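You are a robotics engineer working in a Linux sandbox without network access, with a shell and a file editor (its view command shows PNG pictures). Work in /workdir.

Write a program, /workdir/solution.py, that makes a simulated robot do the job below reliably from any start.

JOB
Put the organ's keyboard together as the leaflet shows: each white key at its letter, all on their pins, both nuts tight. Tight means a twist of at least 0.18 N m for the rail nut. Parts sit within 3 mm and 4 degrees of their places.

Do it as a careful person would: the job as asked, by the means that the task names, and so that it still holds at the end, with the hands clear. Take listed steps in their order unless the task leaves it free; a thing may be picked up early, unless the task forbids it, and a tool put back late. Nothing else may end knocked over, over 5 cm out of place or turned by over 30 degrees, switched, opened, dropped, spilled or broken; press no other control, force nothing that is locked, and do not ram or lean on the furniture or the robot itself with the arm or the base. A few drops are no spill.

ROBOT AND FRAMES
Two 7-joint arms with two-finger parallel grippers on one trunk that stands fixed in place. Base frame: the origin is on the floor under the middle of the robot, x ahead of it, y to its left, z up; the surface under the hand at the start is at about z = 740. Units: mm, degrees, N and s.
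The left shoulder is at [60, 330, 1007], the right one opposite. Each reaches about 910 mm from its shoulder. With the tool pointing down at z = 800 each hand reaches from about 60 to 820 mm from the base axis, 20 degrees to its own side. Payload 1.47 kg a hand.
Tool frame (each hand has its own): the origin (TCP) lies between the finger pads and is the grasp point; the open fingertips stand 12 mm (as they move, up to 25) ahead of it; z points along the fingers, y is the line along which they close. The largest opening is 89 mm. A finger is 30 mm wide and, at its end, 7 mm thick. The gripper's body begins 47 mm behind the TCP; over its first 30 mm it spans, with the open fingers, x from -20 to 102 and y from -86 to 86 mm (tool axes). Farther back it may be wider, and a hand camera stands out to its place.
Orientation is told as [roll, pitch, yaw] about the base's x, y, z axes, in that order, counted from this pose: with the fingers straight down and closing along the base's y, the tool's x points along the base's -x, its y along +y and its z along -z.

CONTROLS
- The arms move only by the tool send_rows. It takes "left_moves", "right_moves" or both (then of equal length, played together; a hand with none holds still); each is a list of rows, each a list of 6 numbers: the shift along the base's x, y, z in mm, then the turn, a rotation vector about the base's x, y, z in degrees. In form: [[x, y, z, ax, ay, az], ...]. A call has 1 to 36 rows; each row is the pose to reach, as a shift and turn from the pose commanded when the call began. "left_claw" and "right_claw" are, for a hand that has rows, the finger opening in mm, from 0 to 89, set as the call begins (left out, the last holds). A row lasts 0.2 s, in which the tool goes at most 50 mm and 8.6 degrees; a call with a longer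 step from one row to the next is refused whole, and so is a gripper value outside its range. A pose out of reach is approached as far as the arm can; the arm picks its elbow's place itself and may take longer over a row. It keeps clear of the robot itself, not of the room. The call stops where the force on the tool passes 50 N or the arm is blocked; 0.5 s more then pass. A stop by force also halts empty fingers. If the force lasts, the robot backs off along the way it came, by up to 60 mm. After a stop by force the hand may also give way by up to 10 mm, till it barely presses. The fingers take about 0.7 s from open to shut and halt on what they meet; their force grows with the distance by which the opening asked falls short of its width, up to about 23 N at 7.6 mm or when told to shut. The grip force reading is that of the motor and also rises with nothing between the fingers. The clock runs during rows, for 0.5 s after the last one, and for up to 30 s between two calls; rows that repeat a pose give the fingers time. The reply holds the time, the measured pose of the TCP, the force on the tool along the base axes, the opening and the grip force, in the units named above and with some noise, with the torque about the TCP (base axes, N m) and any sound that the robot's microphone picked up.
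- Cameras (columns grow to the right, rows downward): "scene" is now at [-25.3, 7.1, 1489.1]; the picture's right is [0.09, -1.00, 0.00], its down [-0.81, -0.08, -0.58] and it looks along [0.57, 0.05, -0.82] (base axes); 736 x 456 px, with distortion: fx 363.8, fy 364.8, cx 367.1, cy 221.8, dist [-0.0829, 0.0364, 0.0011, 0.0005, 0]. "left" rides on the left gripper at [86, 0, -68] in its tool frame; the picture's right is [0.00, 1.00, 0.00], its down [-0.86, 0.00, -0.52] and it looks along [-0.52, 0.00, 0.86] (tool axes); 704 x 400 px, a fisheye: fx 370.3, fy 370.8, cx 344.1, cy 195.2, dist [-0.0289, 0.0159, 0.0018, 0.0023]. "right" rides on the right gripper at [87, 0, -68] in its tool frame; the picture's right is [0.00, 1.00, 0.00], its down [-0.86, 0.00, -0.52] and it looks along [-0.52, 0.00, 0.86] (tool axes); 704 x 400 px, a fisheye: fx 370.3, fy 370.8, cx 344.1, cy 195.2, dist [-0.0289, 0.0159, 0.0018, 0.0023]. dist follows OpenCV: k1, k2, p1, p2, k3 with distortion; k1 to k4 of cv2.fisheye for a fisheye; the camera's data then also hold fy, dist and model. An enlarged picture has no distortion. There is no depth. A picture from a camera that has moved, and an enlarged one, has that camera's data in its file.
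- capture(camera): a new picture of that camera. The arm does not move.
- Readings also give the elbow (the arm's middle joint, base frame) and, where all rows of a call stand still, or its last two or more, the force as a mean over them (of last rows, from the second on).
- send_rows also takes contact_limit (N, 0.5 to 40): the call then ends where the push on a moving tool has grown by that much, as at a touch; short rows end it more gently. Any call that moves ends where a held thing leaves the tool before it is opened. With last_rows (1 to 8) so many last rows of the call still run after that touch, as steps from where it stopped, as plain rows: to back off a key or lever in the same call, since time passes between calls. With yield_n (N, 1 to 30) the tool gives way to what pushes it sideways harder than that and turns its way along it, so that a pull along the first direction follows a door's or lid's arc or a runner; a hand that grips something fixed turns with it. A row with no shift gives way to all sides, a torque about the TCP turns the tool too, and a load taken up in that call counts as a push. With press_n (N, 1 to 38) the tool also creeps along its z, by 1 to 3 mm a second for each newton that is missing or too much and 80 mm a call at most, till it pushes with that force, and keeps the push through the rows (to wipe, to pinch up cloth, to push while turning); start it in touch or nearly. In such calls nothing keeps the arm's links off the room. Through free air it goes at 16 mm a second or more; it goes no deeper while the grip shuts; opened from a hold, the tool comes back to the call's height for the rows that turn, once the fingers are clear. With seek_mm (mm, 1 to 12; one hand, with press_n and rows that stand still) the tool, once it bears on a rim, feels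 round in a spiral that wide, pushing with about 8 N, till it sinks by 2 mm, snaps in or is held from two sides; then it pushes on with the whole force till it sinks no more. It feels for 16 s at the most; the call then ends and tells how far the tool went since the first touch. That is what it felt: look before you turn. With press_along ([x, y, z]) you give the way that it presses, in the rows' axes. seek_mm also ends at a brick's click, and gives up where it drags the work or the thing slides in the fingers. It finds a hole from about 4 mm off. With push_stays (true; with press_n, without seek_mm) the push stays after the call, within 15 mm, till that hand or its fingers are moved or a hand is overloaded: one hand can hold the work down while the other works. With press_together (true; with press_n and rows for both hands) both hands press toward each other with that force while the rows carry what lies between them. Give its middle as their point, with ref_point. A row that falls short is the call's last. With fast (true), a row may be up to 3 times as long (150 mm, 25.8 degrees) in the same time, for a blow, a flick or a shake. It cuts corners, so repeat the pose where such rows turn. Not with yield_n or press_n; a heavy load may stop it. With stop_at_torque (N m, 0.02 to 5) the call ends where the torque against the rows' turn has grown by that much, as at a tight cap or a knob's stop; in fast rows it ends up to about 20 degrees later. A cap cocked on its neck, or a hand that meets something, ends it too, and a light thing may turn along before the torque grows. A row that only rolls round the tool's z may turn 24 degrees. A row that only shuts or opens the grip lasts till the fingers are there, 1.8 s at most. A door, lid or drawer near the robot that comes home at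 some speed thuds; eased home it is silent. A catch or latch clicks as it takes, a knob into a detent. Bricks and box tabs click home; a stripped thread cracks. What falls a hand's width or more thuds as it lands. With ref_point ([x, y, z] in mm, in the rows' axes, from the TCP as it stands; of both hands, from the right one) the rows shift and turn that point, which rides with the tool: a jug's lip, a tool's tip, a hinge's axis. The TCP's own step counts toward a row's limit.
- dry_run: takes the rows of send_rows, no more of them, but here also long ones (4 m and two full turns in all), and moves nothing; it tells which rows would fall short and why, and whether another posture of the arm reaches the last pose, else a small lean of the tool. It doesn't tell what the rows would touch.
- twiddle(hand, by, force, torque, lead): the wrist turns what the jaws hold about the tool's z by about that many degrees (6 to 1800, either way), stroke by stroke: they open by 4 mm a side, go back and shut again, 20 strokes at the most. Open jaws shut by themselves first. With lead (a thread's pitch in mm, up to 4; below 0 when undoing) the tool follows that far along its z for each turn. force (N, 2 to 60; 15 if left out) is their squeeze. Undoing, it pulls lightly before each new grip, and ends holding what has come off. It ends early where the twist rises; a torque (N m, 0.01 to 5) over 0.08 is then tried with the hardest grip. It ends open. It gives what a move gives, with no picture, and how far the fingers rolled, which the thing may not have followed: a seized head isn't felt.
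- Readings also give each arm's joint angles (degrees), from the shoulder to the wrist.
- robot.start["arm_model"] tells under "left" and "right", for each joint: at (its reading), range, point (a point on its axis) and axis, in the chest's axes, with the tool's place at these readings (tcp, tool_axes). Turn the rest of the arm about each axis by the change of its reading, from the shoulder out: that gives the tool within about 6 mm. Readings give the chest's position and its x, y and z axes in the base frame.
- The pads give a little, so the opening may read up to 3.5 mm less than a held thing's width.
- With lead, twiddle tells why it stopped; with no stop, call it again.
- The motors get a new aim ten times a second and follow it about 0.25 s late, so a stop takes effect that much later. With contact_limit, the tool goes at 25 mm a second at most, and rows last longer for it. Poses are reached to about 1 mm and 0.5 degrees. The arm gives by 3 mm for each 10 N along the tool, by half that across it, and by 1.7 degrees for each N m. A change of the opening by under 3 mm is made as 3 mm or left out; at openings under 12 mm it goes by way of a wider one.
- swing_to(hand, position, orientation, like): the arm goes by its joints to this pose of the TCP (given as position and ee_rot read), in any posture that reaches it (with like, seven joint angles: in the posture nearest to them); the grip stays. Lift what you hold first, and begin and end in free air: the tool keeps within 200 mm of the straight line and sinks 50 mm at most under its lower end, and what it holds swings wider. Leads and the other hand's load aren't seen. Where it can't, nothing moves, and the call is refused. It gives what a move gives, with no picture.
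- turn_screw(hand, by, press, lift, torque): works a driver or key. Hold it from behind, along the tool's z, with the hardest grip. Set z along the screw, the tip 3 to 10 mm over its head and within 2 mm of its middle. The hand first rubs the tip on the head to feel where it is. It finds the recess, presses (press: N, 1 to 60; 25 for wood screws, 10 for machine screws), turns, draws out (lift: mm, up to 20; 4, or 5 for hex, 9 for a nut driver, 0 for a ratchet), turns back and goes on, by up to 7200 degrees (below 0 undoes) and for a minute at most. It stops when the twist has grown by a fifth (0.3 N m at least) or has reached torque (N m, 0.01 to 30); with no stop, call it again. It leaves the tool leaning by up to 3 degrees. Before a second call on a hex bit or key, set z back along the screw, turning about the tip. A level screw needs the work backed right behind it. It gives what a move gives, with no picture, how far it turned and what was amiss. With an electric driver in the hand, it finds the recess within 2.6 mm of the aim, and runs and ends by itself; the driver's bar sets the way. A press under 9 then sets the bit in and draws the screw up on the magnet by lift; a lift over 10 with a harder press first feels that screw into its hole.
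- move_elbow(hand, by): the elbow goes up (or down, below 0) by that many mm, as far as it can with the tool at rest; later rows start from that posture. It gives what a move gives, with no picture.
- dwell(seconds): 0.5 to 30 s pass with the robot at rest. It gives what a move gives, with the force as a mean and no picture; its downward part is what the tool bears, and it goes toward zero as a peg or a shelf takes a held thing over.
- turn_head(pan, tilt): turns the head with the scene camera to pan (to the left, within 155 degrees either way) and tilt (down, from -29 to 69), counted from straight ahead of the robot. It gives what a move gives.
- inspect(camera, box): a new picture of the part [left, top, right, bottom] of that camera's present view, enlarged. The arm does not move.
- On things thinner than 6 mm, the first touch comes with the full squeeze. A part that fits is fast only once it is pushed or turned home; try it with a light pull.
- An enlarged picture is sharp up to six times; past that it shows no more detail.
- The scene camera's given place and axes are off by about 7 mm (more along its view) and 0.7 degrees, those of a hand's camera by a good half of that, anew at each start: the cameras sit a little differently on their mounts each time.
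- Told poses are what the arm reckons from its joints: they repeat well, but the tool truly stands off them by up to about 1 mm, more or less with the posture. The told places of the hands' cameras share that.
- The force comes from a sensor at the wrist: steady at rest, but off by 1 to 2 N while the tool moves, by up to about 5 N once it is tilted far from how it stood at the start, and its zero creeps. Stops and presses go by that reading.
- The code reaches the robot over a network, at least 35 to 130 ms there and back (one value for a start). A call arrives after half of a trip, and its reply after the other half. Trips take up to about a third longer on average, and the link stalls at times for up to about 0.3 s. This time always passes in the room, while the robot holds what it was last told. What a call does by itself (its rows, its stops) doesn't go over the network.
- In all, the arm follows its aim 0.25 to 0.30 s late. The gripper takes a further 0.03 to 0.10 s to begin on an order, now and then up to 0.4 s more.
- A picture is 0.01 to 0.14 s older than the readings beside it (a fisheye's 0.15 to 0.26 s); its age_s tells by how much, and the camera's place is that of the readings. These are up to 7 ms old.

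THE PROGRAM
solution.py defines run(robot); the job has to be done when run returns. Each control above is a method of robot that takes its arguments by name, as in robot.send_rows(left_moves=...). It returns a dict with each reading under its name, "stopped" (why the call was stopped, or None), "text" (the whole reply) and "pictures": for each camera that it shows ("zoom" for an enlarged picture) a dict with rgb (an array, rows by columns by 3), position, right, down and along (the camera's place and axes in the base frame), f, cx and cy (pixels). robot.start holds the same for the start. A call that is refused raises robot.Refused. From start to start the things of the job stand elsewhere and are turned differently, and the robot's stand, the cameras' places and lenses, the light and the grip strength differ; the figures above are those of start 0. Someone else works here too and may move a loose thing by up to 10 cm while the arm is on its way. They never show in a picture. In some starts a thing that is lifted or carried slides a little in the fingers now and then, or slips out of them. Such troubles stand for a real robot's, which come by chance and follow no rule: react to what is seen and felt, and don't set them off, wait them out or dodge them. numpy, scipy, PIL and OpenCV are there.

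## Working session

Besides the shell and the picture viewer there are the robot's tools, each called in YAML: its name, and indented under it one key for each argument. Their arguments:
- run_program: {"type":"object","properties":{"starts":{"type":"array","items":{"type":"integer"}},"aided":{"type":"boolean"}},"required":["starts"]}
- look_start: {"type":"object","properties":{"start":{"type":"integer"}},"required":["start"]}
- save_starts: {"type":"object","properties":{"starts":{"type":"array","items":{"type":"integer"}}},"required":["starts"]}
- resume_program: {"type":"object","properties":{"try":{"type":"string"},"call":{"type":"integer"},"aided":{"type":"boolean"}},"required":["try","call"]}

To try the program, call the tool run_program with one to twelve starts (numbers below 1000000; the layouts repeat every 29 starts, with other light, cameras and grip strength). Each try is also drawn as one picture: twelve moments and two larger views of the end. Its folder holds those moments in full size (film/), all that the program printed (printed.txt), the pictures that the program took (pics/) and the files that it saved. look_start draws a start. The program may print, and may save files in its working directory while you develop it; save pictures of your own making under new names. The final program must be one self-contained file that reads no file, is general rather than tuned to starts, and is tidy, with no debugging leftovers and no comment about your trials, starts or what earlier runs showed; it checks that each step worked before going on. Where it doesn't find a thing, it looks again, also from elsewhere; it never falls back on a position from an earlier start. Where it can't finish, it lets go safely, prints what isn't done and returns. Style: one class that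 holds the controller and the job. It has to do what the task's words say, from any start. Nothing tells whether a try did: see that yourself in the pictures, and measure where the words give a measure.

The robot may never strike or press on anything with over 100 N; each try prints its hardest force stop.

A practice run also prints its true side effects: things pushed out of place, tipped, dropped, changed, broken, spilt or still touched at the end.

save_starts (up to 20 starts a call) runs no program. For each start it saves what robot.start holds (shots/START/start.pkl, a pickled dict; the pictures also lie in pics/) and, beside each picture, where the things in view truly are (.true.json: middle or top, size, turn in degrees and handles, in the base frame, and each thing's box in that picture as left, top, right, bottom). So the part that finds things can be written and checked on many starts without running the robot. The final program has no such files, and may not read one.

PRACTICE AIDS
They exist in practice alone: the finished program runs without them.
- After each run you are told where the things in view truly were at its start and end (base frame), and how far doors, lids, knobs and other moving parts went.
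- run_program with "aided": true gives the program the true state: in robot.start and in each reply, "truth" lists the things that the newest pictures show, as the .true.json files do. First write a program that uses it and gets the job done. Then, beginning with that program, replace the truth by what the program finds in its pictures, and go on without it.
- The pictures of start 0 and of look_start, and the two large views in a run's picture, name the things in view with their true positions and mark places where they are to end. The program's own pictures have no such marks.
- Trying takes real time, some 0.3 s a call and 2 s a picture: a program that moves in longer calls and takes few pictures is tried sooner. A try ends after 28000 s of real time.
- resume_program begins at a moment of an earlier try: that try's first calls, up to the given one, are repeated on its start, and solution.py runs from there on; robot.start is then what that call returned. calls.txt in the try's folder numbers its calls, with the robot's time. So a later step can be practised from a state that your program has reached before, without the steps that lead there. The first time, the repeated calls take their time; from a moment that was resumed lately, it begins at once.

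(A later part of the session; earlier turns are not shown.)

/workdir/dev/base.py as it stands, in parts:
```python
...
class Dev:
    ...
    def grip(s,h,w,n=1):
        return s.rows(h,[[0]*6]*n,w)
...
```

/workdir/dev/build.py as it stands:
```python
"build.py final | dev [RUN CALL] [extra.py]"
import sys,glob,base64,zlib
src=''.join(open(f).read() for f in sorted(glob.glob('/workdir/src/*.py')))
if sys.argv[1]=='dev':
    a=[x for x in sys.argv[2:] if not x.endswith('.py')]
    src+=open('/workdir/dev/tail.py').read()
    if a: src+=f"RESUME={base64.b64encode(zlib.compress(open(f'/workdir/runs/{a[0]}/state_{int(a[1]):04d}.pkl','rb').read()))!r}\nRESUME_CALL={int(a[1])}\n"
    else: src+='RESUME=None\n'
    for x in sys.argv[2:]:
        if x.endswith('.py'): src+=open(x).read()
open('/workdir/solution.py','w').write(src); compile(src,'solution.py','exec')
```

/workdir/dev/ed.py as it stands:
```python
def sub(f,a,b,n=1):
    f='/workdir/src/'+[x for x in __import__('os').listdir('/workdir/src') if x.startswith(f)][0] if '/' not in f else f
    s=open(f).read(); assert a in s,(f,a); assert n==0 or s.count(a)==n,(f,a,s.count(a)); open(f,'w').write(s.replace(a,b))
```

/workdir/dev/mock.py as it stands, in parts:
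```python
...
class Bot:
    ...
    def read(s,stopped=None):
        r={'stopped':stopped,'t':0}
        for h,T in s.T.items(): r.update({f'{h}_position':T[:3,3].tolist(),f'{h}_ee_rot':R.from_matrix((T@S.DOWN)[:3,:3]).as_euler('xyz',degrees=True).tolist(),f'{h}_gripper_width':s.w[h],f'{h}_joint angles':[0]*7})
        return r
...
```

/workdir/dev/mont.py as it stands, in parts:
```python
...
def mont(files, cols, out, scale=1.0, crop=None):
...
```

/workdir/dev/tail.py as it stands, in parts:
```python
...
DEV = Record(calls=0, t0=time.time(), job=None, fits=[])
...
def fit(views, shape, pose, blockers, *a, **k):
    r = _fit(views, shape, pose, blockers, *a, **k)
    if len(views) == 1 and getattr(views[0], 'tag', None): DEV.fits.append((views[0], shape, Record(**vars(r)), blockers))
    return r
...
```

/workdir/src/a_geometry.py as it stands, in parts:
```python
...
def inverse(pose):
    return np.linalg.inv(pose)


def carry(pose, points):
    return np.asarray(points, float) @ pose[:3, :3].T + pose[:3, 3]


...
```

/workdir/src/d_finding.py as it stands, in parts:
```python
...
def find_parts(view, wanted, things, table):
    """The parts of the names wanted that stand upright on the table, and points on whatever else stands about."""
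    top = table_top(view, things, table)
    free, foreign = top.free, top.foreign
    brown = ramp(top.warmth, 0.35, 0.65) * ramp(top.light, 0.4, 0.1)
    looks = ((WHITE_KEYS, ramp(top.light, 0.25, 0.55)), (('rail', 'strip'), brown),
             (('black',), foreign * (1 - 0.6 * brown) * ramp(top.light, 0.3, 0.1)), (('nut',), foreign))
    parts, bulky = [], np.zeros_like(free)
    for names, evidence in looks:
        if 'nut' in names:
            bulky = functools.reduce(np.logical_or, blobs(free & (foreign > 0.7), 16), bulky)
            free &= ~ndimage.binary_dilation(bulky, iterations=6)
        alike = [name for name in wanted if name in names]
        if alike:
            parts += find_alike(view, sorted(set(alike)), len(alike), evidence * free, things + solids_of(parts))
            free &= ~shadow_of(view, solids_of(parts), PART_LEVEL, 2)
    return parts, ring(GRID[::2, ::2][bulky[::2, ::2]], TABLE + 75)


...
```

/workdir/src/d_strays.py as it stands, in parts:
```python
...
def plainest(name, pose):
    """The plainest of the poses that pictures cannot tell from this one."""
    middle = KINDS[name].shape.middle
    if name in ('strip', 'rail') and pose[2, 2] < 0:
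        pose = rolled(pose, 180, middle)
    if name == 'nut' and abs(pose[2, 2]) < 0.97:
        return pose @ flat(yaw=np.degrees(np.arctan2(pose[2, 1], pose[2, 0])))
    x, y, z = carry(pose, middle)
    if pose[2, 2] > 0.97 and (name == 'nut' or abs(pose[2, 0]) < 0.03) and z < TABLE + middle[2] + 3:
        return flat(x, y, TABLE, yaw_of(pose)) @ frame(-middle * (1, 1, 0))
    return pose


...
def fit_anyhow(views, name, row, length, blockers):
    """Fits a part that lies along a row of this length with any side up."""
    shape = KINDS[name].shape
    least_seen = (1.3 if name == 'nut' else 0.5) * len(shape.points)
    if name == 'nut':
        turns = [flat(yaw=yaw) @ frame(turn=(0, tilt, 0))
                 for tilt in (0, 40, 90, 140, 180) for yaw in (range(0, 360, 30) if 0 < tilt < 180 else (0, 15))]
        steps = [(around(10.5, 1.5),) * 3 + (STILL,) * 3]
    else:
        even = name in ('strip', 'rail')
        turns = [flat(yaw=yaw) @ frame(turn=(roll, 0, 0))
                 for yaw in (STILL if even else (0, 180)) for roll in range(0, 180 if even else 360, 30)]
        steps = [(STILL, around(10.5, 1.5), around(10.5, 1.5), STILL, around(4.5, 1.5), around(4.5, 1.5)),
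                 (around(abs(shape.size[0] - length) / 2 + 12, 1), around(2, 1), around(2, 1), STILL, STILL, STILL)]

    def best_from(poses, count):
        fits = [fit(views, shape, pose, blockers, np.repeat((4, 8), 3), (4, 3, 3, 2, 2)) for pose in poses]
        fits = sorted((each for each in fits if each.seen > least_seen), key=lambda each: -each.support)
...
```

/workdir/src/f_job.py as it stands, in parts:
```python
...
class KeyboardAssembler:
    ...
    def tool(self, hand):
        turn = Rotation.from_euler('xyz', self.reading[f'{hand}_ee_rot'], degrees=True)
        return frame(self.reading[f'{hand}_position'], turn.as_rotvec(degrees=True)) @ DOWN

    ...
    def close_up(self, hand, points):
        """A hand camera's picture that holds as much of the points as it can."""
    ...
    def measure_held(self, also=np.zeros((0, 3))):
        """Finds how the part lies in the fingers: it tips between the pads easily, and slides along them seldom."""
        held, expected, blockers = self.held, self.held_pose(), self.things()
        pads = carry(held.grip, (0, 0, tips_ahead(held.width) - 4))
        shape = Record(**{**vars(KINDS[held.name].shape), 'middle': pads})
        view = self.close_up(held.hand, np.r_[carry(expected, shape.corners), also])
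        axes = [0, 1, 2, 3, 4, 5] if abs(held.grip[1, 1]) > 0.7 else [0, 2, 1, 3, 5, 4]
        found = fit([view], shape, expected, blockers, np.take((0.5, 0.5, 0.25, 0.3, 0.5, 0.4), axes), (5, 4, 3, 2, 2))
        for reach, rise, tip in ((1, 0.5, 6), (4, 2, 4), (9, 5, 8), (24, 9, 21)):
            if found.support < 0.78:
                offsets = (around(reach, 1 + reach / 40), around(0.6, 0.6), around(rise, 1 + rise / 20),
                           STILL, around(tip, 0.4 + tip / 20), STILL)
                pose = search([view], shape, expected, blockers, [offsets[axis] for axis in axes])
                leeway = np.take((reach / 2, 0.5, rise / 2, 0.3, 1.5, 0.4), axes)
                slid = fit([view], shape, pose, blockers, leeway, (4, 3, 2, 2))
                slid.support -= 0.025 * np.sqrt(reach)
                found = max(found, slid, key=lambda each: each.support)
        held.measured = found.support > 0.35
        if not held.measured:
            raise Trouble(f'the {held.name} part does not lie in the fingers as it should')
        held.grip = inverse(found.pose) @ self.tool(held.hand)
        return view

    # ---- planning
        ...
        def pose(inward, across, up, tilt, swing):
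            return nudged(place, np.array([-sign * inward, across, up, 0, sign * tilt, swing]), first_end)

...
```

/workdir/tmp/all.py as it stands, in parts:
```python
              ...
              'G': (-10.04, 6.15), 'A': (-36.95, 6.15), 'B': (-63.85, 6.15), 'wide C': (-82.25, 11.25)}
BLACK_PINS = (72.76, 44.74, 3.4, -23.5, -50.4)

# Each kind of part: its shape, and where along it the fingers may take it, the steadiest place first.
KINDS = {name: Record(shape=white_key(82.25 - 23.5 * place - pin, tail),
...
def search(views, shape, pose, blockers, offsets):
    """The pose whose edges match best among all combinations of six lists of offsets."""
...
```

run_program:
  starts: [30,31,34,36,37,38]

```text
start 30: the program ran to its end; ended at 1407 s after 676 calls; force stops 0; side effects: none; picture: runs/028_start30/film.png
truly, at the start (base frame, mm): white organ key middle [495.0, -237.0, 749.0], turned -91.0 degrees; black organ key middle [571.0, 468.0, 754.0], turned -101.0 degrees; white organ key middle [576.0, 387.0, 749.0], turned -90.0 degrees; black organ key middle [680.0, 246.0, 754.0], turned -65.0 degrees; white organ key middle [484.0, 227.0, 749.0], turned -81.0 degrees; white organ key middle [790.0, -335.0, 749.0], turned -85.0 degrees; black organ key middle [556.0, -183.0, 754.0], turned -88.0 degrees; white organ key middle [609.0, 588.0, 749.0], turned -71.0 degrees; black organ key middle [626.0, -311.0, 754.0], turned -74.0 degrees; white organ key middle [460.0, -316.0, 749.0], turned -100.0 degrees; black organ key middle [709.0, -203.0, 754.0], turned 10.0 degrees; white organ key middle [567.0, 339.0, 749.0], turned -89.0 degrees; wide organ key middle [571.0, -141.0, 749.0], turned -89.0 degrees; front strip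 middle [446.0, 144.0, 751.0], turned 172.0 degrees; hold-down rail middle [788.0, 376.0, 746.0], turned -99.0 degrees; rail nut middle [921.0, -260.0, 748.0], turned -76.0 degrees
truly, at the end (base frame, mm): white organ key middle [665.0, 132.0, 771.0], turned -90.0 degrees; black organ key middle [691.0, 123.0, 776.0], turned -90.0 degrees; white organ key middle [666.0, 108.0, 771.0], turned -90.0 degrees; black organ key middle [691.0, 94.0, 776.0], turned -90.0 degrees; white organ key middle [666.0, 85.0, 771.0], turned -90.0 degrees; white organ key middle [666.0, 62.0, 771.0], turned -90.0 degrees; black organ key middle [690.0, 53.0, 776.0], turned -90.0 degrees; white organ key middle [665.0, 38.0, 771.0], turned -90.0 degrees; black organ key middle [691.0, 26.0, 776.0], turned -90.0 degrees; white organ key middle [665.0, 14.0, 771.0], turned -90.0 degrees; black organ key middle [690.0, -1.0, 776.0], turned -90.0 degrees; white organ key middle [665.0, -9.0, 771.0], turned -90.0 degrees; wide organ key middle [666.0, -32.0, 771.0], turned -90.0 degrees; front strip middle [571.0, 50.0, 763.0], turned 90.0 degrees; hold-down rail middle [724.0, 50.0, 788.0], turned 90.0 degrees; rail nut middle [724.0, -62.0, 802.0], turned -51.0 degrees

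start 31: the program ran to its end; ended at 1716 s after 819 calls; force stops 0; side effects: none; picture: runs/028_start31/film.png
truly, at the start (base frame, mm): white organ key middle [612.0, -191.0, 749.0], turned -88.0 degrees; black organ key middle [620.0, 518.0, 754.0], turned -107.0 degrees; white organ key middle [537.0, 439.0, 749.0], turned -95.0 degrees; black organ key middle [627.0, 339.0, 754.0], turned 81.0 degrees; white organ key middle [591.0, 265.0, 749.0], turned 109.0 degrees; white organ key middle [675.0, -348.0, 749.0], turned -108.0 degrees; black organ key middle [520.0, -142.0, 754.0], turned -101.0 degrees; white organ key middle [502.0, 610.0, 749.0], turned -20.0 degrees; black organ key middle [574.0, -235.0, 754.0], turned -92.0 degrees; white organ key middle [583.0, -282.0, 749.0], turned -92.0 degrees; black organ key middle [756.0, -120.0, 754.0], turned 159.0 degrees; white organ key middle [579.0, 390.0, 749.0], turned -90.0 degrees; wide organ key middle [627.0, -76.0, 749.0], turned 75.0 degrees; front strip middle [396.0, 126.0, 751.0], turned -124.0 degrees; hold-down rail middle [726.0, 416.0, 746.0], turned 84.0 degrees; rail nut middle [859.0, -297.0, 748.0], turned 107.0 degrees
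truly, at the end (base frame, mm): white organ key middle [666.0, 182.0, 771.0], turned -90.0 degrees; black organ key middle [690.0, 172.0, 776.0], turned -90.0 degrees; white organ key middle [666.0, 158.0, 771.0], turned -90.0 degrees; black organ key middle [690.0, 76.0, 776.0], turned -90.0 degrees; white organ key middle [666.0, 135.0, 771.0], turned -90.0 degrees; white organ key middle [666.0, 112.0, 771.0], turned -90.0 degrees; black organ key middle [691.0, 144.0, 776.0], turned -90.0 degrees; white organ key middle [666.0, 88.0, 771.0], turned -90.0 degrees; black organ key middle [691.0, 103.0, 776.0], turned -90.0 degrees; white organ key middle [665.0, 64.0, 771.0], turned -90.0 degrees; black organ key middle [691.0, 49.0, 776.0], turned -90.0 degrees; white organ key middle [666.0, 41.0, 771.0], turned -90.0 degrees; wide organ key middle [665.0, 18.0, 771.0], turned -90.0 degrees; front strip middle [571.0, 99.0, 763.0], turned -90.0 degrees; hold-down rail middle [724.0, 99.0, 788.0], turned 90.0 degrees; rail nut middle [724.0, 212.0, 802.0], turned 175.0 degrees

start 34: the program ran to its end; ended at 1399 s after 736 calls; force stops 0; side effects: none; picture: runs/028_start34/film.png
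truly, at the start (base frame, mm): white organ key middle [560.0, -233.0, 749.0], turned -86.0 degrees; black organ key middle [581.0, 460.0, 754.0], turned -95.0 degrees; white organ key middle [605.0, 391.0, 749.0], turned -86.0 degrees; black organ key middle [584.0, 278.0, 754.0], turned -71.0 degrees; white organ key middle [569.0, 221.0, 749.0], turned -87.0 degrees; white organ key middle [608.0, -443.0, 749.0], turned -178.0 degrees; black organ key middle [536.0, -130.0, 754.0], turned -90.0 degrees; white organ key middle [556.0, 524.0, 749.0], turned -93.0 degrees; black organ key middle [524.0, -276.0, 754.0], turned -85.0 degrees; white organ key middle [633.0, -319.0, 749.0], turned -90.0 degrees; black organ key middle [655.0, -182.0, 754.0], turned -97.0 degrees; white organ key middle [579.0, 345.0, 749.0], turned -90.0 degrees; wide organ key middle [415.0, -63.0, 749.0], turned -92.0 degrees; front strip middle [406.0, 94.0, 751.0], turned 95.0 degrees; hold-down rail middle [754.0, 331.0, 746.0], turned -77.0 degrees; rail nut middle [738.0, -259.0, 748.0], turned -101.0 degrees
truly, at the end (base frame, mm): white organ key middle [666.0, 132.0, 771.0], turned -90.0 degrees; black organ key middle [691.0, 122.0, 776.0], turned -90.0 degrees; white organ key middle [666.0, 108.0, 771.0], turned -90.0 degrees; black organ key middle [690.0, 53.0, 776.0], turned -90.0 degrees; white organ key middle [665.0, 85.0, 771.0], turned -90.0 degrees; white organ key middle [666.0, 62.0, 771.0], turned -90.0 degrees; black organ key middle [690.0, 95.0, 776.0], turned -90.0 degrees; white organ key middle [666.0, 38.0, 771.0], turned -90.0 degrees; black organ key middle [691.0, 26.0, 776.0], turned -90.0 degrees; white organ key middle [666.0, 14.0, 771.0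], turned -90.0 degrees; black organ key middle [690.0, 0.0, 776.0], turned -90.0 degrees; white organ key middle [666.0, -9.0, 771.0], turned -90.0 degrees; wide organ key middle [666.0, -33.0, 771.0], turned -90.0 degrees; front strip middle [571.0, 50.0, 763.0], turned 90.0 degrees; hold-down rail middle [725.0, 49.0, 788.0], turned -90.0 degrees; rail nut middle [724.0, 162.0, 802.0], turned 170.0 degrees

start 36: the program ran to its end; ended at 1385 s after 657 calls; force stops 0; side effects: none; picture: runs/028_start36/film.png
truly, at the start (base frame, mm): white organ key middle [595.0, -132.0, 749.0], turned -91.0 degrees; black organ key middle [573.0, 581.0, 754.0], turned -180.0 degrees; white organ key middle [596.0, 488.0, 749.0], turned -88.0 degrees; black organ key middle [606.0, 384.0, 754.0], turned -91.0 degrees; white organ key middle [588.0, 335.0, 749.0], turned -80.0 degrees; white organ key middle [430.0, -308.0, 749.0], turned 104.0 degrees; black organ key middle [625.0, -89.0, 754.0], turned -87.0 degrees; white organ key middle [396.0, 550.0, 749.0], turned -61.0 degrees; black organ key middle [569.0, -185.0, 754.0], turned -86.0 degrees; white organ key middle [571.0, -227.0, 749.0], turned -94.0 degrees; black organ key middle [747.0, -86.0, 754.0], turned 166.0 degrees; white organ key middle [565.0, 441.0, 749.0], turned -86.0 degrees; wide organ key middle [579.0, -35.0, 749.0], turned -85.0 degrees; front strip middle [377.0, 90.0, 751.0], turned -33.0 degrees; hold-down rail middle [407.0, 318.0, 746.0], turned -73.0 degrees; rail nut middle [711.0, -189.0, 748.0], turned -164.0 degrees
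truly, at the end (base frame, mm): white organ key middle [665.0, 232.0, 771.0], turned -90.0 degrees; black organ key middle [691.0, 223.0, 776.0], turned -90.0 degrees; white organ key middle [666.0, 209.0, 771.0], turned -90.0 degrees; black organ key middle [691.0, 195.0, 776.0], turned -90.0 degrees; white organ key middle [666.0, 185.0, 771.0], turned -90.0 degrees; white organ key middle [665.0, 161.0, 771.0], turned -90.0 degrees; black organ key middle [690.0, 153.0, 776.0], turned -90.0 degrees; white organ key middle [665.0, 138.0, 771.0], turned -90.0 degrees; black organ key middle [691.0, 126.0, 776.0], turned -90.0 degrees; white organ key middle [666.0, 114.0, 771.0], turned -90.0 degrees; black organ key middle [691.0, 99.0, 776.0], turned -90.0 degrees; white organ key middle [666.0, 91.0, 771.0], turned -90.0 degrees; wide organ key middle [666.0, 67.0, 771.0], turned -90.0 degrees; front strip middle [571.0, 150.0, 763.0], turned -90.0 degrees; hold-down rail middle [724.0, 149.0, 788.0], turned -90.0 degrees; rail nut middle [724.0, 262.0, 802.0], turned 84.0 degrees

start 37: the program ran to its end; ended at 1577 s after 786 calls; force stops 0; side effects: none; picture: runs/028_start37/film.png
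truly, at the start (base frame, mm): white organ key middle [580.0, -132.0, 749.0], turned -89.0 degrees; black organ key middle [445.0, 507.0, 754.0], turned 42.0 degrees; white organ key middle [599.0, 499.0, 749.0], turned -80.0 degrees; black organ key middle [594.0, 369.0, 754.0], turned -88.0 degrees; white organ key middle [526.0, 300.0, 749.0], turned -74.0 degrees; white organ key middle [591.0, -319.0, 749.0], turned -76.0 degrees; black organ key middle [608.0, -75.0, 754.0], turned -89.0 degrees; white organ key middle [542.0, 682.0, 749.0], turned 99.0 degrees; black organ key middle [540.0, -177.0, 754.0], turned -87.0 degrees; white organ key middle [523.0, -236.0, 749.0], turned 93.0 degrees; black organ key middle [748.0, -131.0, 754.0], turned 76.0 degrees; white organ key middle [593.0, 434.0, 749.0], turned -84.0 degrees; wide organ key middle [575.0, -13.0, 749.0], turned -106.0 degrees; front strip middle [415.0, 198.0, 751.0], turned 157.0 degrees; hold-down rail middle [806.0, 437.0, 746.0], turned -39.0 degrees; rail nut middle [753.0, -185.0, 748.0], turned -76.0 degrees
truly, at the end (base frame, mm): white organ key middle [666.0, 232.0, 771.0], turned -90.0 degrees; black organ key middle [691.0, 223.0, 776.0], turned -90.0 degrees; white organ key middle [666.0, 208.0, 771.0], turned -90.0 degrees; black organ key middle [690.0, 195.0, 776.0], turned -90.0 degrees; white organ key middle [666.0, 185.0, 771.0], turned -90.0 degrees; white organ key middle [665.0, 162.0, 771.0], turned -90.0 degrees; black organ key middle [690.0, 153.0, 776.0], turned -90.0 degrees; white organ key middle [666.0, 138.0, 771.0], turned -90.0 degrees; black organ key middle [691.0, 126.0, 776.0], turned -90.0 degrees; white organ key middle [666.0, 114.0,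 771.0], turned -90.0 degrees; black organ key middle [690.0, 99.0, 776.0], turned -90.0 degrees; white organ key middle [665.0, 91.0, 771.0], turned -90.0 degrees; wide organ key middle [666.0, 68.0, 771.0], turned -90.0 degrees; front strip middle [571.0, 150.0, 763.0], turned -90.0 degrees; hold-down rail middle [725.0, 150.0, 788.0], turned -90.0 degrees; rail nut middle [724.0, 38.0, 802.0], turned -22.0 degrees

start 38: the program ran to its end; ended at 1449 s after 751 calls; force stops 0; side effects: none; picture: runs/028_start38/film.png
truly, at the start (base frame, mm): white organ key middle [548.0, -174.0, 749.0], turned 89.0 degrees; black organ key middle [620.0, 515.0, 754.0], turned -125.0 degrees; white organ key middle [583.0, 438.0, 749.0], turned 91.0 degrees; black organ key middle [597.0, 335.0, 754.0], turned -86.0 degrees; white organ key middle [639.0, 289.0, 749.0], turned -84.0 degrees; white organ key middle [719.0, -431.0, 749.0], turned 145.0 degrees; black organ key middle [713.0, -159.0, 754.0], turned -60.0 degrees; white organ key middle [443.0, 557.0, 749.0], turned -105.0 degrees; black organ key middle [731.0, -219.0, 754.0], turned -86.0 degrees; white organ key middle [609.0, -276.0, 749.0], turned -83.0 degrees; black organ key middle [865.0, -109.0, 754.0], turned -17.0 degrees; white organ key middle [595.0, 385.0, 749.0], turned -91.0 degrees; wide organ key middle [550.0, -63.0, 749.0], turned 73.0 degrees; front strip middle [439.0, 88.0, 751.0], turned -62.0 degrees; hold-down rail middle [766.0, 448.0, 746.0], turned -62.0 degrees; rail nut middle [835.0, -231.0, 748.0], turned 41.0 degrees
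truly, at the end (base frame, mm): white organ key middle [666.0, 182.0, 771.0], turned -90.0 degrees; black organ key middle [691.0, 145.0, 776.0], turned -90.0 degrees; white organ key middle [665.0, 158.0, 771.0], turned -90.0 degrees; black organ key middle [691.0, 173.0, 776.0], turned -90.0 degrees; white organ key middle [666.0, 135.0, 771.0], turned -90.0 degrees; white organ key middle [665.0, 112.0, 771.0], turned -90.0 degrees; black organ key middle [690.0, 104.0, 776.0], turned -90.0 degrees; white organ key middle [666.0, 88.0, 771.0], turned -90.0 degrees; black organ key middle [691.0, 77.0, 776.0], turned -90.0 degrees; white organ key middle [666.0, 65.0, 771.0], turned -90.0 degrees; black organ key middle [689.0, 50.0, 776.0], turned -90.0 degrees; white organ key middle [666.0, 41.0, 771.0], turned -90.0 degrees; wide organ key middle [666.0, 18.0, 771.0], turned -90.0 degrees; front strip middle [571.0, 100.0, 763.0], turned -90.0 degrees; hold-down rail middle [724.0, 100.0, 788.0], turned -90.0 degrees; rail nut middle [724.0, -12.0, 802.0], turned 35.0 degrees
```

```bash
cd /workdir; python3 dev/brief.py 028
```

```text
===== 028_start30
   [445] nut right side 0 hold 0 pitch 25 open 34 twist 0 direct False dw 0.9 
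[452] PUT nut[460, -120, 748]0.00
   [563] nut right side 0 hold 0 pitch 45 open 34 twist 29 direct False dw 0.9 
[571] PUT nut[460, -120, 748]0.00
END 676 real=1608
touch -0.4 0.9 resist 112 24 5 7 pecks [('[143] G left', 2)]
===== 028_start31
   [138] G left side 0 hold -80 pitch 0 open 21 twist -38 direct True dw -0.3 
key G: the G part slipped out of the fingers
[151] SCAN [472. 478.] found G[466, 523, 748]up[-0.1  1.  -0. ]0.68
key G: the G part slipped out of the fingers
[168] SCAN [466. 522.] found G[447, 533, 749]0.90
   [202] A right side 0 hold -80 pitch 8 open 21 twist 8 direct True dw 0.1 
key A: the A part slipped out of the fingers
[215] SCAN [ 548. -130.] found A[536, -205, 748]up[-0.  1.  0.]0.70
   [225] A left side 3 hold -140 pitch 0 open 27 twist -57 direct False dw -0.5 
[235] HANDED to right side 0 hold -80
[243] PUT A[421, -120, 749]0.00
key A: the A part slipped out of the fingers
[266] SCAN [ 421. -118.] found A[417, -117, 749]0.91
   [302] B left side 0 hold -80 pitch 0 open 21 twist 6 direct True dw 0.1 
key wide C: a finger landed on something by the wide C part
[336] SCAN [628. -76.] found wide C[545, -82, 749]0.95
   [415] black right side 0 hold -98 pitch 8 open 21 twist 16 direct True dw -0.4 
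black key 4: the black part slipped out of the fingers
[454] SCAN [626. 339.] found black[628, 339, 754]0.73
   [492] black right side 0 hold -8 pitch 0 open 21 twist -54 direct False dw 0.3 
black key 5: the black part slipped out of the fingers
[503] SCAN [ 711. -121.] found black[726, -122, 754]0.74
   [510] black right side 0 hold -46 pitch 0 open 21 twist -30 direct False dw -0.4 
[517] PUT black[460, -120, 754]0.00
   [600] nut right side 0 hold 0 pitch 25 open 34 twist 1 direct False dw -0.1 
[607] PUT nut[461, -120, 748]0.00
END 819 real=1967
touch -0.3 0.7 resist 111 22 5 5 pecks []
===== 028_start34
   [438] strip left side 0 hold 0 pitch 0 open 19 twist 50 direct True dw -0.1 
front strip: the strip part slipped out of the fingers
[449] SCAN [538.  59.] found strip[482, 74, 751]0.76
   [507] nut right side 0 hold 0 pitch 0 open 34 twist 12 direct False dw 0.8 
left nut: the nut part slipped out of the fingers
[518] SCAN [ 605. -193.] found nut[651, -213, 748]0.82
END 736 real=1636
touch -0.3 0.9 resist 112 26 4 6 pecks [('[92] E left', 2), ('[300] black left', 2), ('[331] black left', 2), ('[395] black right', 2), ('[630] nut right', 2)]
===== 028_start36
   [42] C left side 0 hold -92 pitch 0 open 22 twist -41 direct True dw -0.2 
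key D: a finger landed on something by the D part
[71] SCAN [594. 488.] found D[567, 476, 749]0.81
   [347] black right side 0 hold -8 pitch 0 open 21 twist -59 direct False dw 0.4 
[354] PUT black[460, -120, 754]0.00
   [441] nut right side 0 hold 0 pitch 0 open 34 twist 21 direct False dw 0.7 
[448] PUT nut[460, -121, 748]0.00
END 657 real=1571
touch -0.4 0.6 resist 111 1 5 7 pecks []
===== 028_start37
   [42] C left side 0 hold -80 pitch 0 open 22 twist -42 direct True dw -0.2 
key D: the fingers closed to 0.0 mm, not on the D part
[72] SCAN [599. 499.] found D[614, 597, 749]1.03
   [382] black right side 0 hold -8 pitch 0 open 21 twist 32 direct False dw 0.4 
[389] PUT black[460, -120, 754]0.00
   [420] strip left side 0 hold 0 pitch 0 open 19 twist 3 direct True dw 0.0 
front strip: the strip part slipped out of the fingers
[431] SCAN [515. 167.] found strip[480, 183, 744]up[0. 1. 0.]0.78
   [441] strip right side 3 hold -25 pitch -8 open 31 twist 104 direct False dw -0.1 
[451] HANDED to left side 0 hold 50
[460] PUT strip[459, 120, 751]0.00
   [467] strip left side 0 hold 0 pitch 0 open 19 twist 92 direct True dw 0.0 
front strip: the left hand did not arrive: it fell short
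[487] PUT strip[460, 120, 751]0.00
   [494] strip left side 0 hold 0 pitch 0 open 19 twist 94 direct True dw 0.0 
front strip: the strip part has slid too far in the fingers
[507] PUT strip[460, 119, 751]0.00
   [563] nut right side 0 hold 0 pitch 0 open 34 twist 28 direct False dw 0.3 
[570] PUT nut[460, -120, 748]0.00
END 786 real=1832
touch -1.1 1.0 resist 112 29 5 6 pecks [('[284] black left', 2), ('[323] black left', 2), ('[581] nut left', 2)]
===== 028_start38
   [67] D left side 0 hold -80 pitch 0 open 22 twist 11 direct False dw -0.3 
[75] PUT D[460, 160, 749]0.00
   [359] black right side 0 hold -72 pitch 45 open 37 twist -66 direct False dw 0.3 
[367] PUT black[459, -120, 754]0.00
   [425] rail left side 0 hold 25 pitch 8 open 27 twist 77 direct True dw 0.5 
hold-down rail: the hold-down rail does not slide down
[499] PUT rail[460, 120, 746]0.00
   [535] nut right side 0 hold 0 pitch 16 open 34 twist 3 direct False dw 0.7 
[542] PUT nut[460, -120, 748]0.00
END 751 real=1654
touch -0.3 0.5 resist 111 25 10 10 pecks [('[425] rail left', 5)]
```

View /workdir/runs/028_start31/film.png

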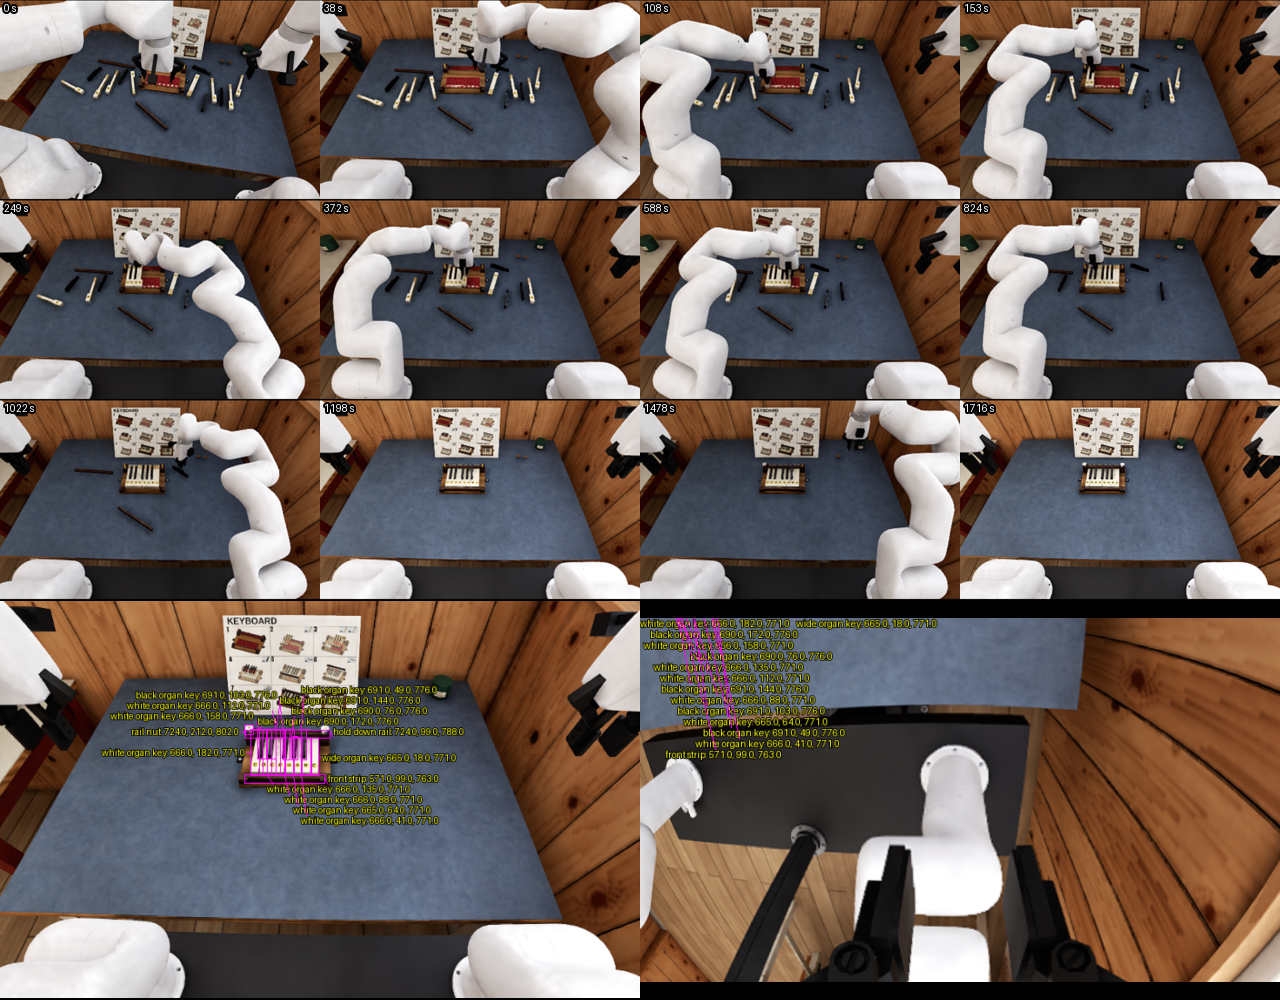

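```bash
cd /workdir; awk '/^\[467 /,/^\[53[0-9] /' runs/028_start37/log.txt | sed -E 's/ t=[0-9]+ real=[0-9]+//' | cut -c1-190 | head -70; echo; grep -nE "^ *(47[0-9]|48[0-2])\b" runs/028_start37/calls.txt | cut -c1-200
```

```text
[467] measure_held: [ 8.   0.4 -1.4 -0.1 -1.3  0.3]
[467] pick_up: strip left side 0 hold 0 pitch 0 open 19 twist 92 direct True dw 0.0 [41, 10, -14, 132, 4, 39, -95]
   fit 0467 ?:0.73 ?:0.73 ?:0.77 ?:0.83 ?:0.77
[469] measure_held: [-0.   0.   0.   0.  -0.1 -0.1]
[469] bed_in: [-0.  -0.8 -0.  -0.  -0.  -0.1]
   fit 0469 ?:0.77 ?:0.80 ?:0.80 ?:0.65 ?:0.65 bed:0.58
[474] settle: [ 0.2  0.2 -0.   0.7  0.3 -1.5]
[477] measure_held: [ 0.  -0.2  0.  -0.   0.1  0.1]
   fit 0477 ?:0.47 ?:0.49 ?:0.50 ?:0.52 ?:0.51
front strip: the left hand did not arrive: it fell short
--- front strip (call 478)
    move_elbow 480 left [36, 21, -20, 110, 11, 50, -80] -> [36, 22, -20, 110, 11, 50, -80]
[482] measure_held: [-3.4  0.   1.5  0.1 -8.1 -0.1]
   fit 0482 ?:0.40 ?:0.61 ?:0.57 ?:0.58 ?:0.48
[485] feel: left 1.6 F [-0.1, -0.2, -0.6] stop False
[487] put_down: PUT strip[460, 120, 751]0.00
   fit 0489 strip:0.97
[494] measure_held: [ 7.3  0.3 -1.5 -0.  -1.5  0.2]
[494] pick_up: strip left side 0 hold 0 pitch 0 open 19 twist 94 direct True dw 0.0 [40, 10, -14, 131, 4, 39, -97]
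   fit 0494 ?:0.71 ?:0.74 ?:0.77 ?:0.81 ?:0.68
[497] measure_held: [ 0.   0.  -0.  -0.   0.1  0.1]
front strip: the strip part has slid too far in the fingers
--- front strip (call 497)
   fit 0497 ?:0.65 ?:0.65 ?:0.50 ?:0.51 ?:0.55
    move_elbow 499 left [48, 25, -30, 108, 14, 52, 101] -> [29, 22, -9, 108, 3, 51, 109]
[502] measure_held: [ 0.  -0.1  0.  -0.   0.1  0. ]
   fit 0502 ?:0.81
[505] feel: left 3.7 F [-0.4, -0.2, -0.5] stop False
[507] put_down: PUT strip[460, 119, 751]0.00
   fit 0509 strip:0.92
[514] measure_held: [-0.1  0.1 -0.  -0.1 -0.2  0.4]
[514] pick_up: strip left side 0 hold 0 pitch 0 open 19 twist 93 direct True dw 0.0 [21, 10, 6, 132, -2, 38, -92]
   fit 0514 ?:0.73 ?:0.72 ?:0.74 ?:0.64 ?:0.58
[517] measure_held: [ 0.4 -0.1  1.4 -0.   1.1  0. ]
[517] bed_in: [-0.1 -0.9 -0.3  0.  -0.  -0.2]
   fit 0517 ?:0.67 ?:0.69 ?:0.72 ?:0.72 ?:0.75 bed:0.74
[518] settle: [-0.4  0.1 -0.5 -0.4  0.   0. ]
[521] measure_held: [ 0.   0.1 -0.  -0.1  0.1 -0. ]
   fit 0521 ?:0.62 ?:0.62 ?:0.63 ?:0.51 ?:0.38
[523] let_go: [-0.9 -0.9 13.9  1.1 -0.9 14. ]
[525] feel: left 6.0 F [-0.3, -0.4, -0.4] stop True
[526] height_at: -0.0
[528] feel: left 6.3 F [-0.2, -0.4, -0.4] stop True
[529] height_at: 0.3
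--- hold-down rail (call 529)
   fit 0531 rail:0.87
[536] measure_held: [ 0.4  0.1 -0.8  0.   0.5  0. ]

470:470 861.9 s send_rows
471:471 863.0 s send_rows
472:472 864.0 s send_rows
473:473 865.0 s send_rows
474:474 866.0 s send_rows
475:475 873.8 s send_rows
476:476 878.8 s send_rows
477:477 878.8 s inspect
478:478 881.2 s send_rows
479:479 882.2 s send_rows
480:480 885.1 s move_elbow
481:481 887.0 s send_rows
482:482 887.0 s inspect
```

```bash
cd /workdir; awk '/^\[425 /,/^\[52[0-9] /' runs/028_start38/log.txt | sed -E 's/ t=[0-9]+ real=[0-9]+//' | cut -c1-170 | head -90
```

```text
[425] measure_held: [-2.7 -0.1 -1.9 -0.   0.2  0.1]
[425] pick_up: rail left side 0 hold 25 pitch 8 open 27 twist 77 direct True dw 0.5 [-17, 58, 7, 56, 2, 64, -77]
   fit 0425 ?:0.71 ?:0.79 ?:0.85
[427] measure_held: [ 0. -0. -0.  0.  0. -0.]
[427] bed_in: [ 0.2  0.7 -0.3  0.1 -0.1  0.2]
   fit 0427 ?:0.74 ?:0.74 ?:0.74 ?:0.73 ?:0.48 bed:0.81
[432] settle: [ 1.   0.1  0.6 -0.3  0.1  0.8]
[434] feel: left 27.5 F [0.1, 0.3, 0.9] stop False
[436] feel: left 27.9 F [0.3, 0.4, 1.0] stop False
[437] measure_held: [ 0.  -0.  -0.   0.   0.1 -0. ]
   fit 0437 ?:0.80
[440] measure_held: [ 0. -0. -0.  0.  0. -0.]
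[440] bed_in: [ 0.   0.4 -0.3  0.1 -0.1  0.1]
   fit 0440 ?:0.83 bed:0.80
[445] settle: [ 1.3  0.6  0.3  0.2  0.6 -0.5]
[447] feel: left 27.3 F [0.5, 0.0, 1.5] stop False
[449] feel: left 27.4 F [0.4, 0.3, 1.1] stop False
[450] measure_held: [ 0.  0. -0. -0.  0.  0.]
   fit 0450 ?:0.81
[453] measure_held: [ 0.  -0.  -0.   0.   0.1 -0. ]
[453] bed_in: [-0.   0.1 -0.2  0.  -0.1  0.1]
   fit 0453 ?:0.78 ?:0.75 ?:0.74 ?:0.74 ?:0.51 bed:0.81
[458] settle: [ 0.3  0.3  0.8  0.9  0.3 -0.8]
[460] feel: left 28.0 F [-0.1, 0.2, 0.0] stop False
[462] feel: left 26.6 F [-0.1, 0.4, 0.9] stop False
[464] feel: left 27.3 F [0.1, 0.0, 0.7] stop False
[465] measure_held: [ 0. -0. -0.  0.  0. -0.]
   fit 0465 ?:0.78 ?:0.75 ?:0.76 ?:0.58 ?:0.39
[468] measure_held: [ 0. -0. -0. -0.  0. -0.]
[468] bed_in: [ 0.1  0.4 -0.5  0.  -0.1  0.1]
   fit 0468 ?:0.74 ?:0.70 ?:0.72 ?:0.72 ?:0.75 bed:0.79
[473] settle: [ 0.  -0.2  0.9 -0.5 -0.2 -0.9]
[475] feel: left 27.4 F [-0.1, 0.0, 0.2] stop False
[477] feel: left 27.3 F [0.1, 0.3, 0.4] stop False
[478] measure_held: [ 0.  0. -0. -0.  0.  0.]
   fit 0478 ?:0.79
[481] measure_held: [ 0.   0.  -0.   0.   0.1 -0. ]
[481] bed_in: [-0.1  0.4 -0.5  0.1 -0.1  0.1]
   fit 0481 ?:0.81 bed:0.80
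[486] settle: [ 0.3  0.1 -0.5 -0.9  0.1 -0.2]
[488] feel: left 27.7 F [-0.2, 0.0, 0.6] stop False
[490] feel: left 28.1 F [-0.5, 0.1, 1.3] stop False
[491] measure_held: [ 0. -0. -0. -0.  0.  0.]
   fit 0491 ?:0.79
hold-down rail: the hold-down rail does not slide down
--- hold-down rail (call 492)
[494] measure_held: [ 0.   0.  -0.   0.   0.1 -0. ]
   fit 0494 ?:0.86
[497] feel: left 1.9 F [-0.4, 0.4, 0.8] stop False
[499] put_down: PUT rail[460, 120, 746]0.00
   fit 0501 rail:0.81
[506] measure_held: [ 0.2 -0.1 -0.3 -0.   0.6 -0.1]
[506] pick_up: rail left side 0 hold 25 pitch 0 open 27 twist 65 direct True dw 0.5 [4, 10, 22, 134, -7, 37, -60]
   fit 0506 ?:0.83
    move_elbow 507 left [4, 10, 22, 134, -7, 37, -60] -> [4, 10, 22, 134, -7, 37, -60]
[509] measure_held: [-0. -0. -0. -0. -0. -0.]
[509] bed_in: [ 0.2  0.3 -0.  -0.  -0.2  0.1]
   fit 0509 ?:0.75 ?:0.73 ?:0.80 ?:0.77 ?:0.77 bed:0.76
[514] settle: [ 0.2 -0.4 -0.1 -0.3 -0.4  0.2]
[515] feel: left 0.9 F [0.0, 0.1, -0.2] stop False
[516] measure_held: [ 0.  -0.  -0.1 -0.   0.1  0.1]
   fit 0516 ?:0.71 ?:0.65 ?:0.72 ?:0.70 ?:0.72
[518] let_go: [ 0.1  0.7  6.1 -0.3  0.7  7. ]
[520] feel: left 6.5 F [0.1, 0.3, 0.3] stop True
```

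```bash
cd /workdir/dev; cat > t1.py <<'EOF'
from viz import *
ims=[cv2.imread(f'/workdir/runs/028_start37/fit_{c:04d}.jpg') for c in (467,469,477,494,497,514)]
print([i.shape for i in ims])
mont([cv2.resize(i,(520,520*i.shape[0]//i.shape[1])) for i in ims],3,'/workdir/tmp/a.jpg')
EOF
python3 t1.py; cat mont.py | head -20; ls /workdir/runs/028_start37 | grep -v -E "fit_|view_|state_|scan_|survey_"; sed -n 1,5p /workdir/runs/028_start37/calls.txt
```

```text
[(704, 704, 3), (704, 704, 3), (704, 704, 3), (704, 704, 3), (704, 704, 3), (704, 704, 3)]
import sys, cv2, numpy as np
def mont(files, cols, out, scale=1.0, crop=None):
    ims=[]
    for f in files:
        im=cv2.imread(f) if isinstance(f,str) else f
        if crop: im=im[crop[1]:crop[3],crop[0]:crop[2]]
        if scale!=1: im=cv2.resize(im,None,fx=scale,fy=scale,interpolation=cv2.INTER_AREA if scale<1 else cv2.INTER_CUBIC)
        ims.append(im)
    h=max(i.shape[0] for i in ims); w=max(i.shape[1] for i in ims)
    rows=(len(ims)+cols-1)//cols
    M=np.zeros((rows*h,cols*w,3),np.uint8)
    for k,i in enumerate(ims):
        if i.ndim==2: i=cv2.cvtColor(i,cv2.COLOR_GRAY2BGR)
        M[k//cols*h:k//cols*h+i.shape[0],k%cols*w:k%cols*w+i.shape[1]]=i
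    cv2.imwrite(out,M)
if __name__=='__main__':
    mont(sys.argv[4:],int(sys.argv[2]),sys.argv[1],float(sys.argv[3]))
calls.txt
film
film.png
log.txt
pics
printed.txt
solution.py
1 0.8 s send_rows
2 4.6 s swing_to
3 5.4 s send_rows
4 8.9 s swing_to
5 10.1 s turn_head
```

View /workdir/tmp/a.jpg

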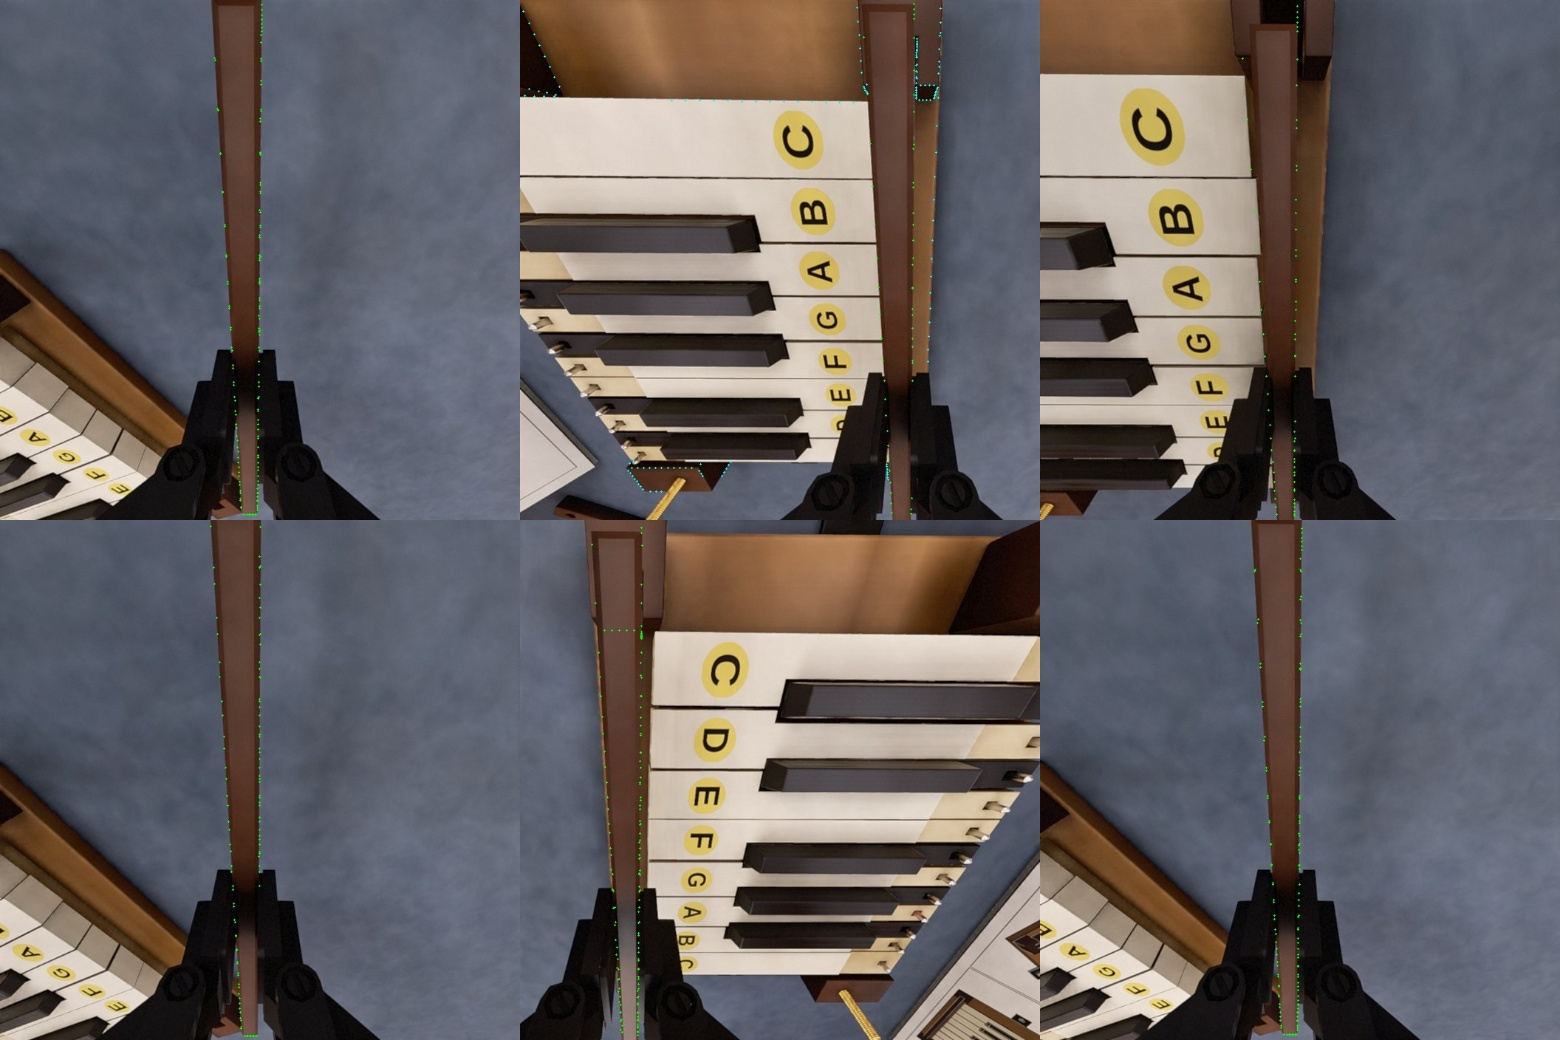

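```bash
cd /workdir/dev; python3 - <<'EOF'
from ed import sub
sub('f_',"""        view = self.close_up(held.hand, np.r_[carry(expected, shape.corners), also])
        axes = [0, 1, 2, 3, 4, 5] if abs(held.grip[1, 1]) > 0.7 else [0, 2, 1, 3, 5, 4]
        found = fit([view], shape, expected, blockers, np.take((0.5, 0.5, 0.25, 0.3, 0.5, 0.4), axes), (5, 4, 3, 2, 2))
""","""        views = [self.close_up(held.hand, np.r_[carry(expected, shape.corners), also])]
        if held.name in PLAIN_BARS:
            near_end = shape.corners[shape.corners @ held.grip[:3, 0] > 0]
            views.append(self.close_up(held.hand, carry(expected, near_end)))
        axes = [0, 1, 2, 3, 4, 5] if abs(held.grip[1, 1]) > 0.7 else [0, 2, 1, 3, 5, 4]
        found = fit(views, shape, expected, blockers, np.take((0.5, 0.5, 0.25, 0.3, 0.5, 0.4), axes), (5, 4, 3, 2, 2))
""")
sub('f_',"""                pose = search([view], shape, expected, blockers, [offsets[axis] for axis in axes])
""","""                pose = search(views, shape, expected, blockers, [offsets[axis] for axis in axes])
""")
sub('f_',"""                slid = fit([view], shape, pose, blockers, leeway, (4, 3, 2, 2))
""","""                slid = fit(views, shape, pose, blockers, leeway, (4, 3, 2, 2))
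""")
sub('f_',"""        held.grip = inverse(found.pose) @ self.tool(held.hand)
        return view
""","""        held.grip = inverse(found.pose) @ self.tool(held.hand)
        return views[0]
""")
sub('b_',"""BLACK_PINS = (72.76, 44.74, 3.4, -23.5, -50.4)
""","""BLACK_PINS = (72.76, 44.74, 3.4, -23.5, -50.4)
PLAIN_BARS = ('strip', 'rail')
""")
sub('d_s',"""    if name in ('strip', 'rail') and pose[2, 2] < 0:""","""    if name in PLAIN_BARS and pose[2, 2] < 0:""")
sub('d_s',"""        even = name in ('strip', 'rail')""","""        even = name in PLAIN_BARS""")
sub('d_f',"""(('rail', 'strip'), brown)""","""(PLAIN_BARS, brown)""")
s=open('tail.py').read()
s=s.replace("""    if len(views) == 1 and getattr(views[0], 'tag', None): DEV.fits.append((views[0], shape""","""    if len(views) <= 2 and getattr(views[0], 'tag', None): DEV.fits.append((views[-1], shape""")
open('tail.py','w').write(s)
EOF
cd /workdir; python3 dev/build.py dev; grep -n "def measure_held" -A32 src/f_job.py | head -5; cat dev/mock.py | grep -n "measure_held"
```

```text
366:    def measure_held(self, also=np.zeros((0, 3))):
367-        """Finds how the part lies in the fingers: it tips between the pads easily, and slides along them seldom."""
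368-        held, expected, blockers = self.held, self.held_pose(), self.things()
369-        pads = carry(held.grip, (0, 0, tips_ahead(held.width) - 4))
370-        shape = Record(**{**vars(KINDS[held.name].shape), 'middle': pads})
30:    def measure_held(s,*a): s.held.measured=True
```

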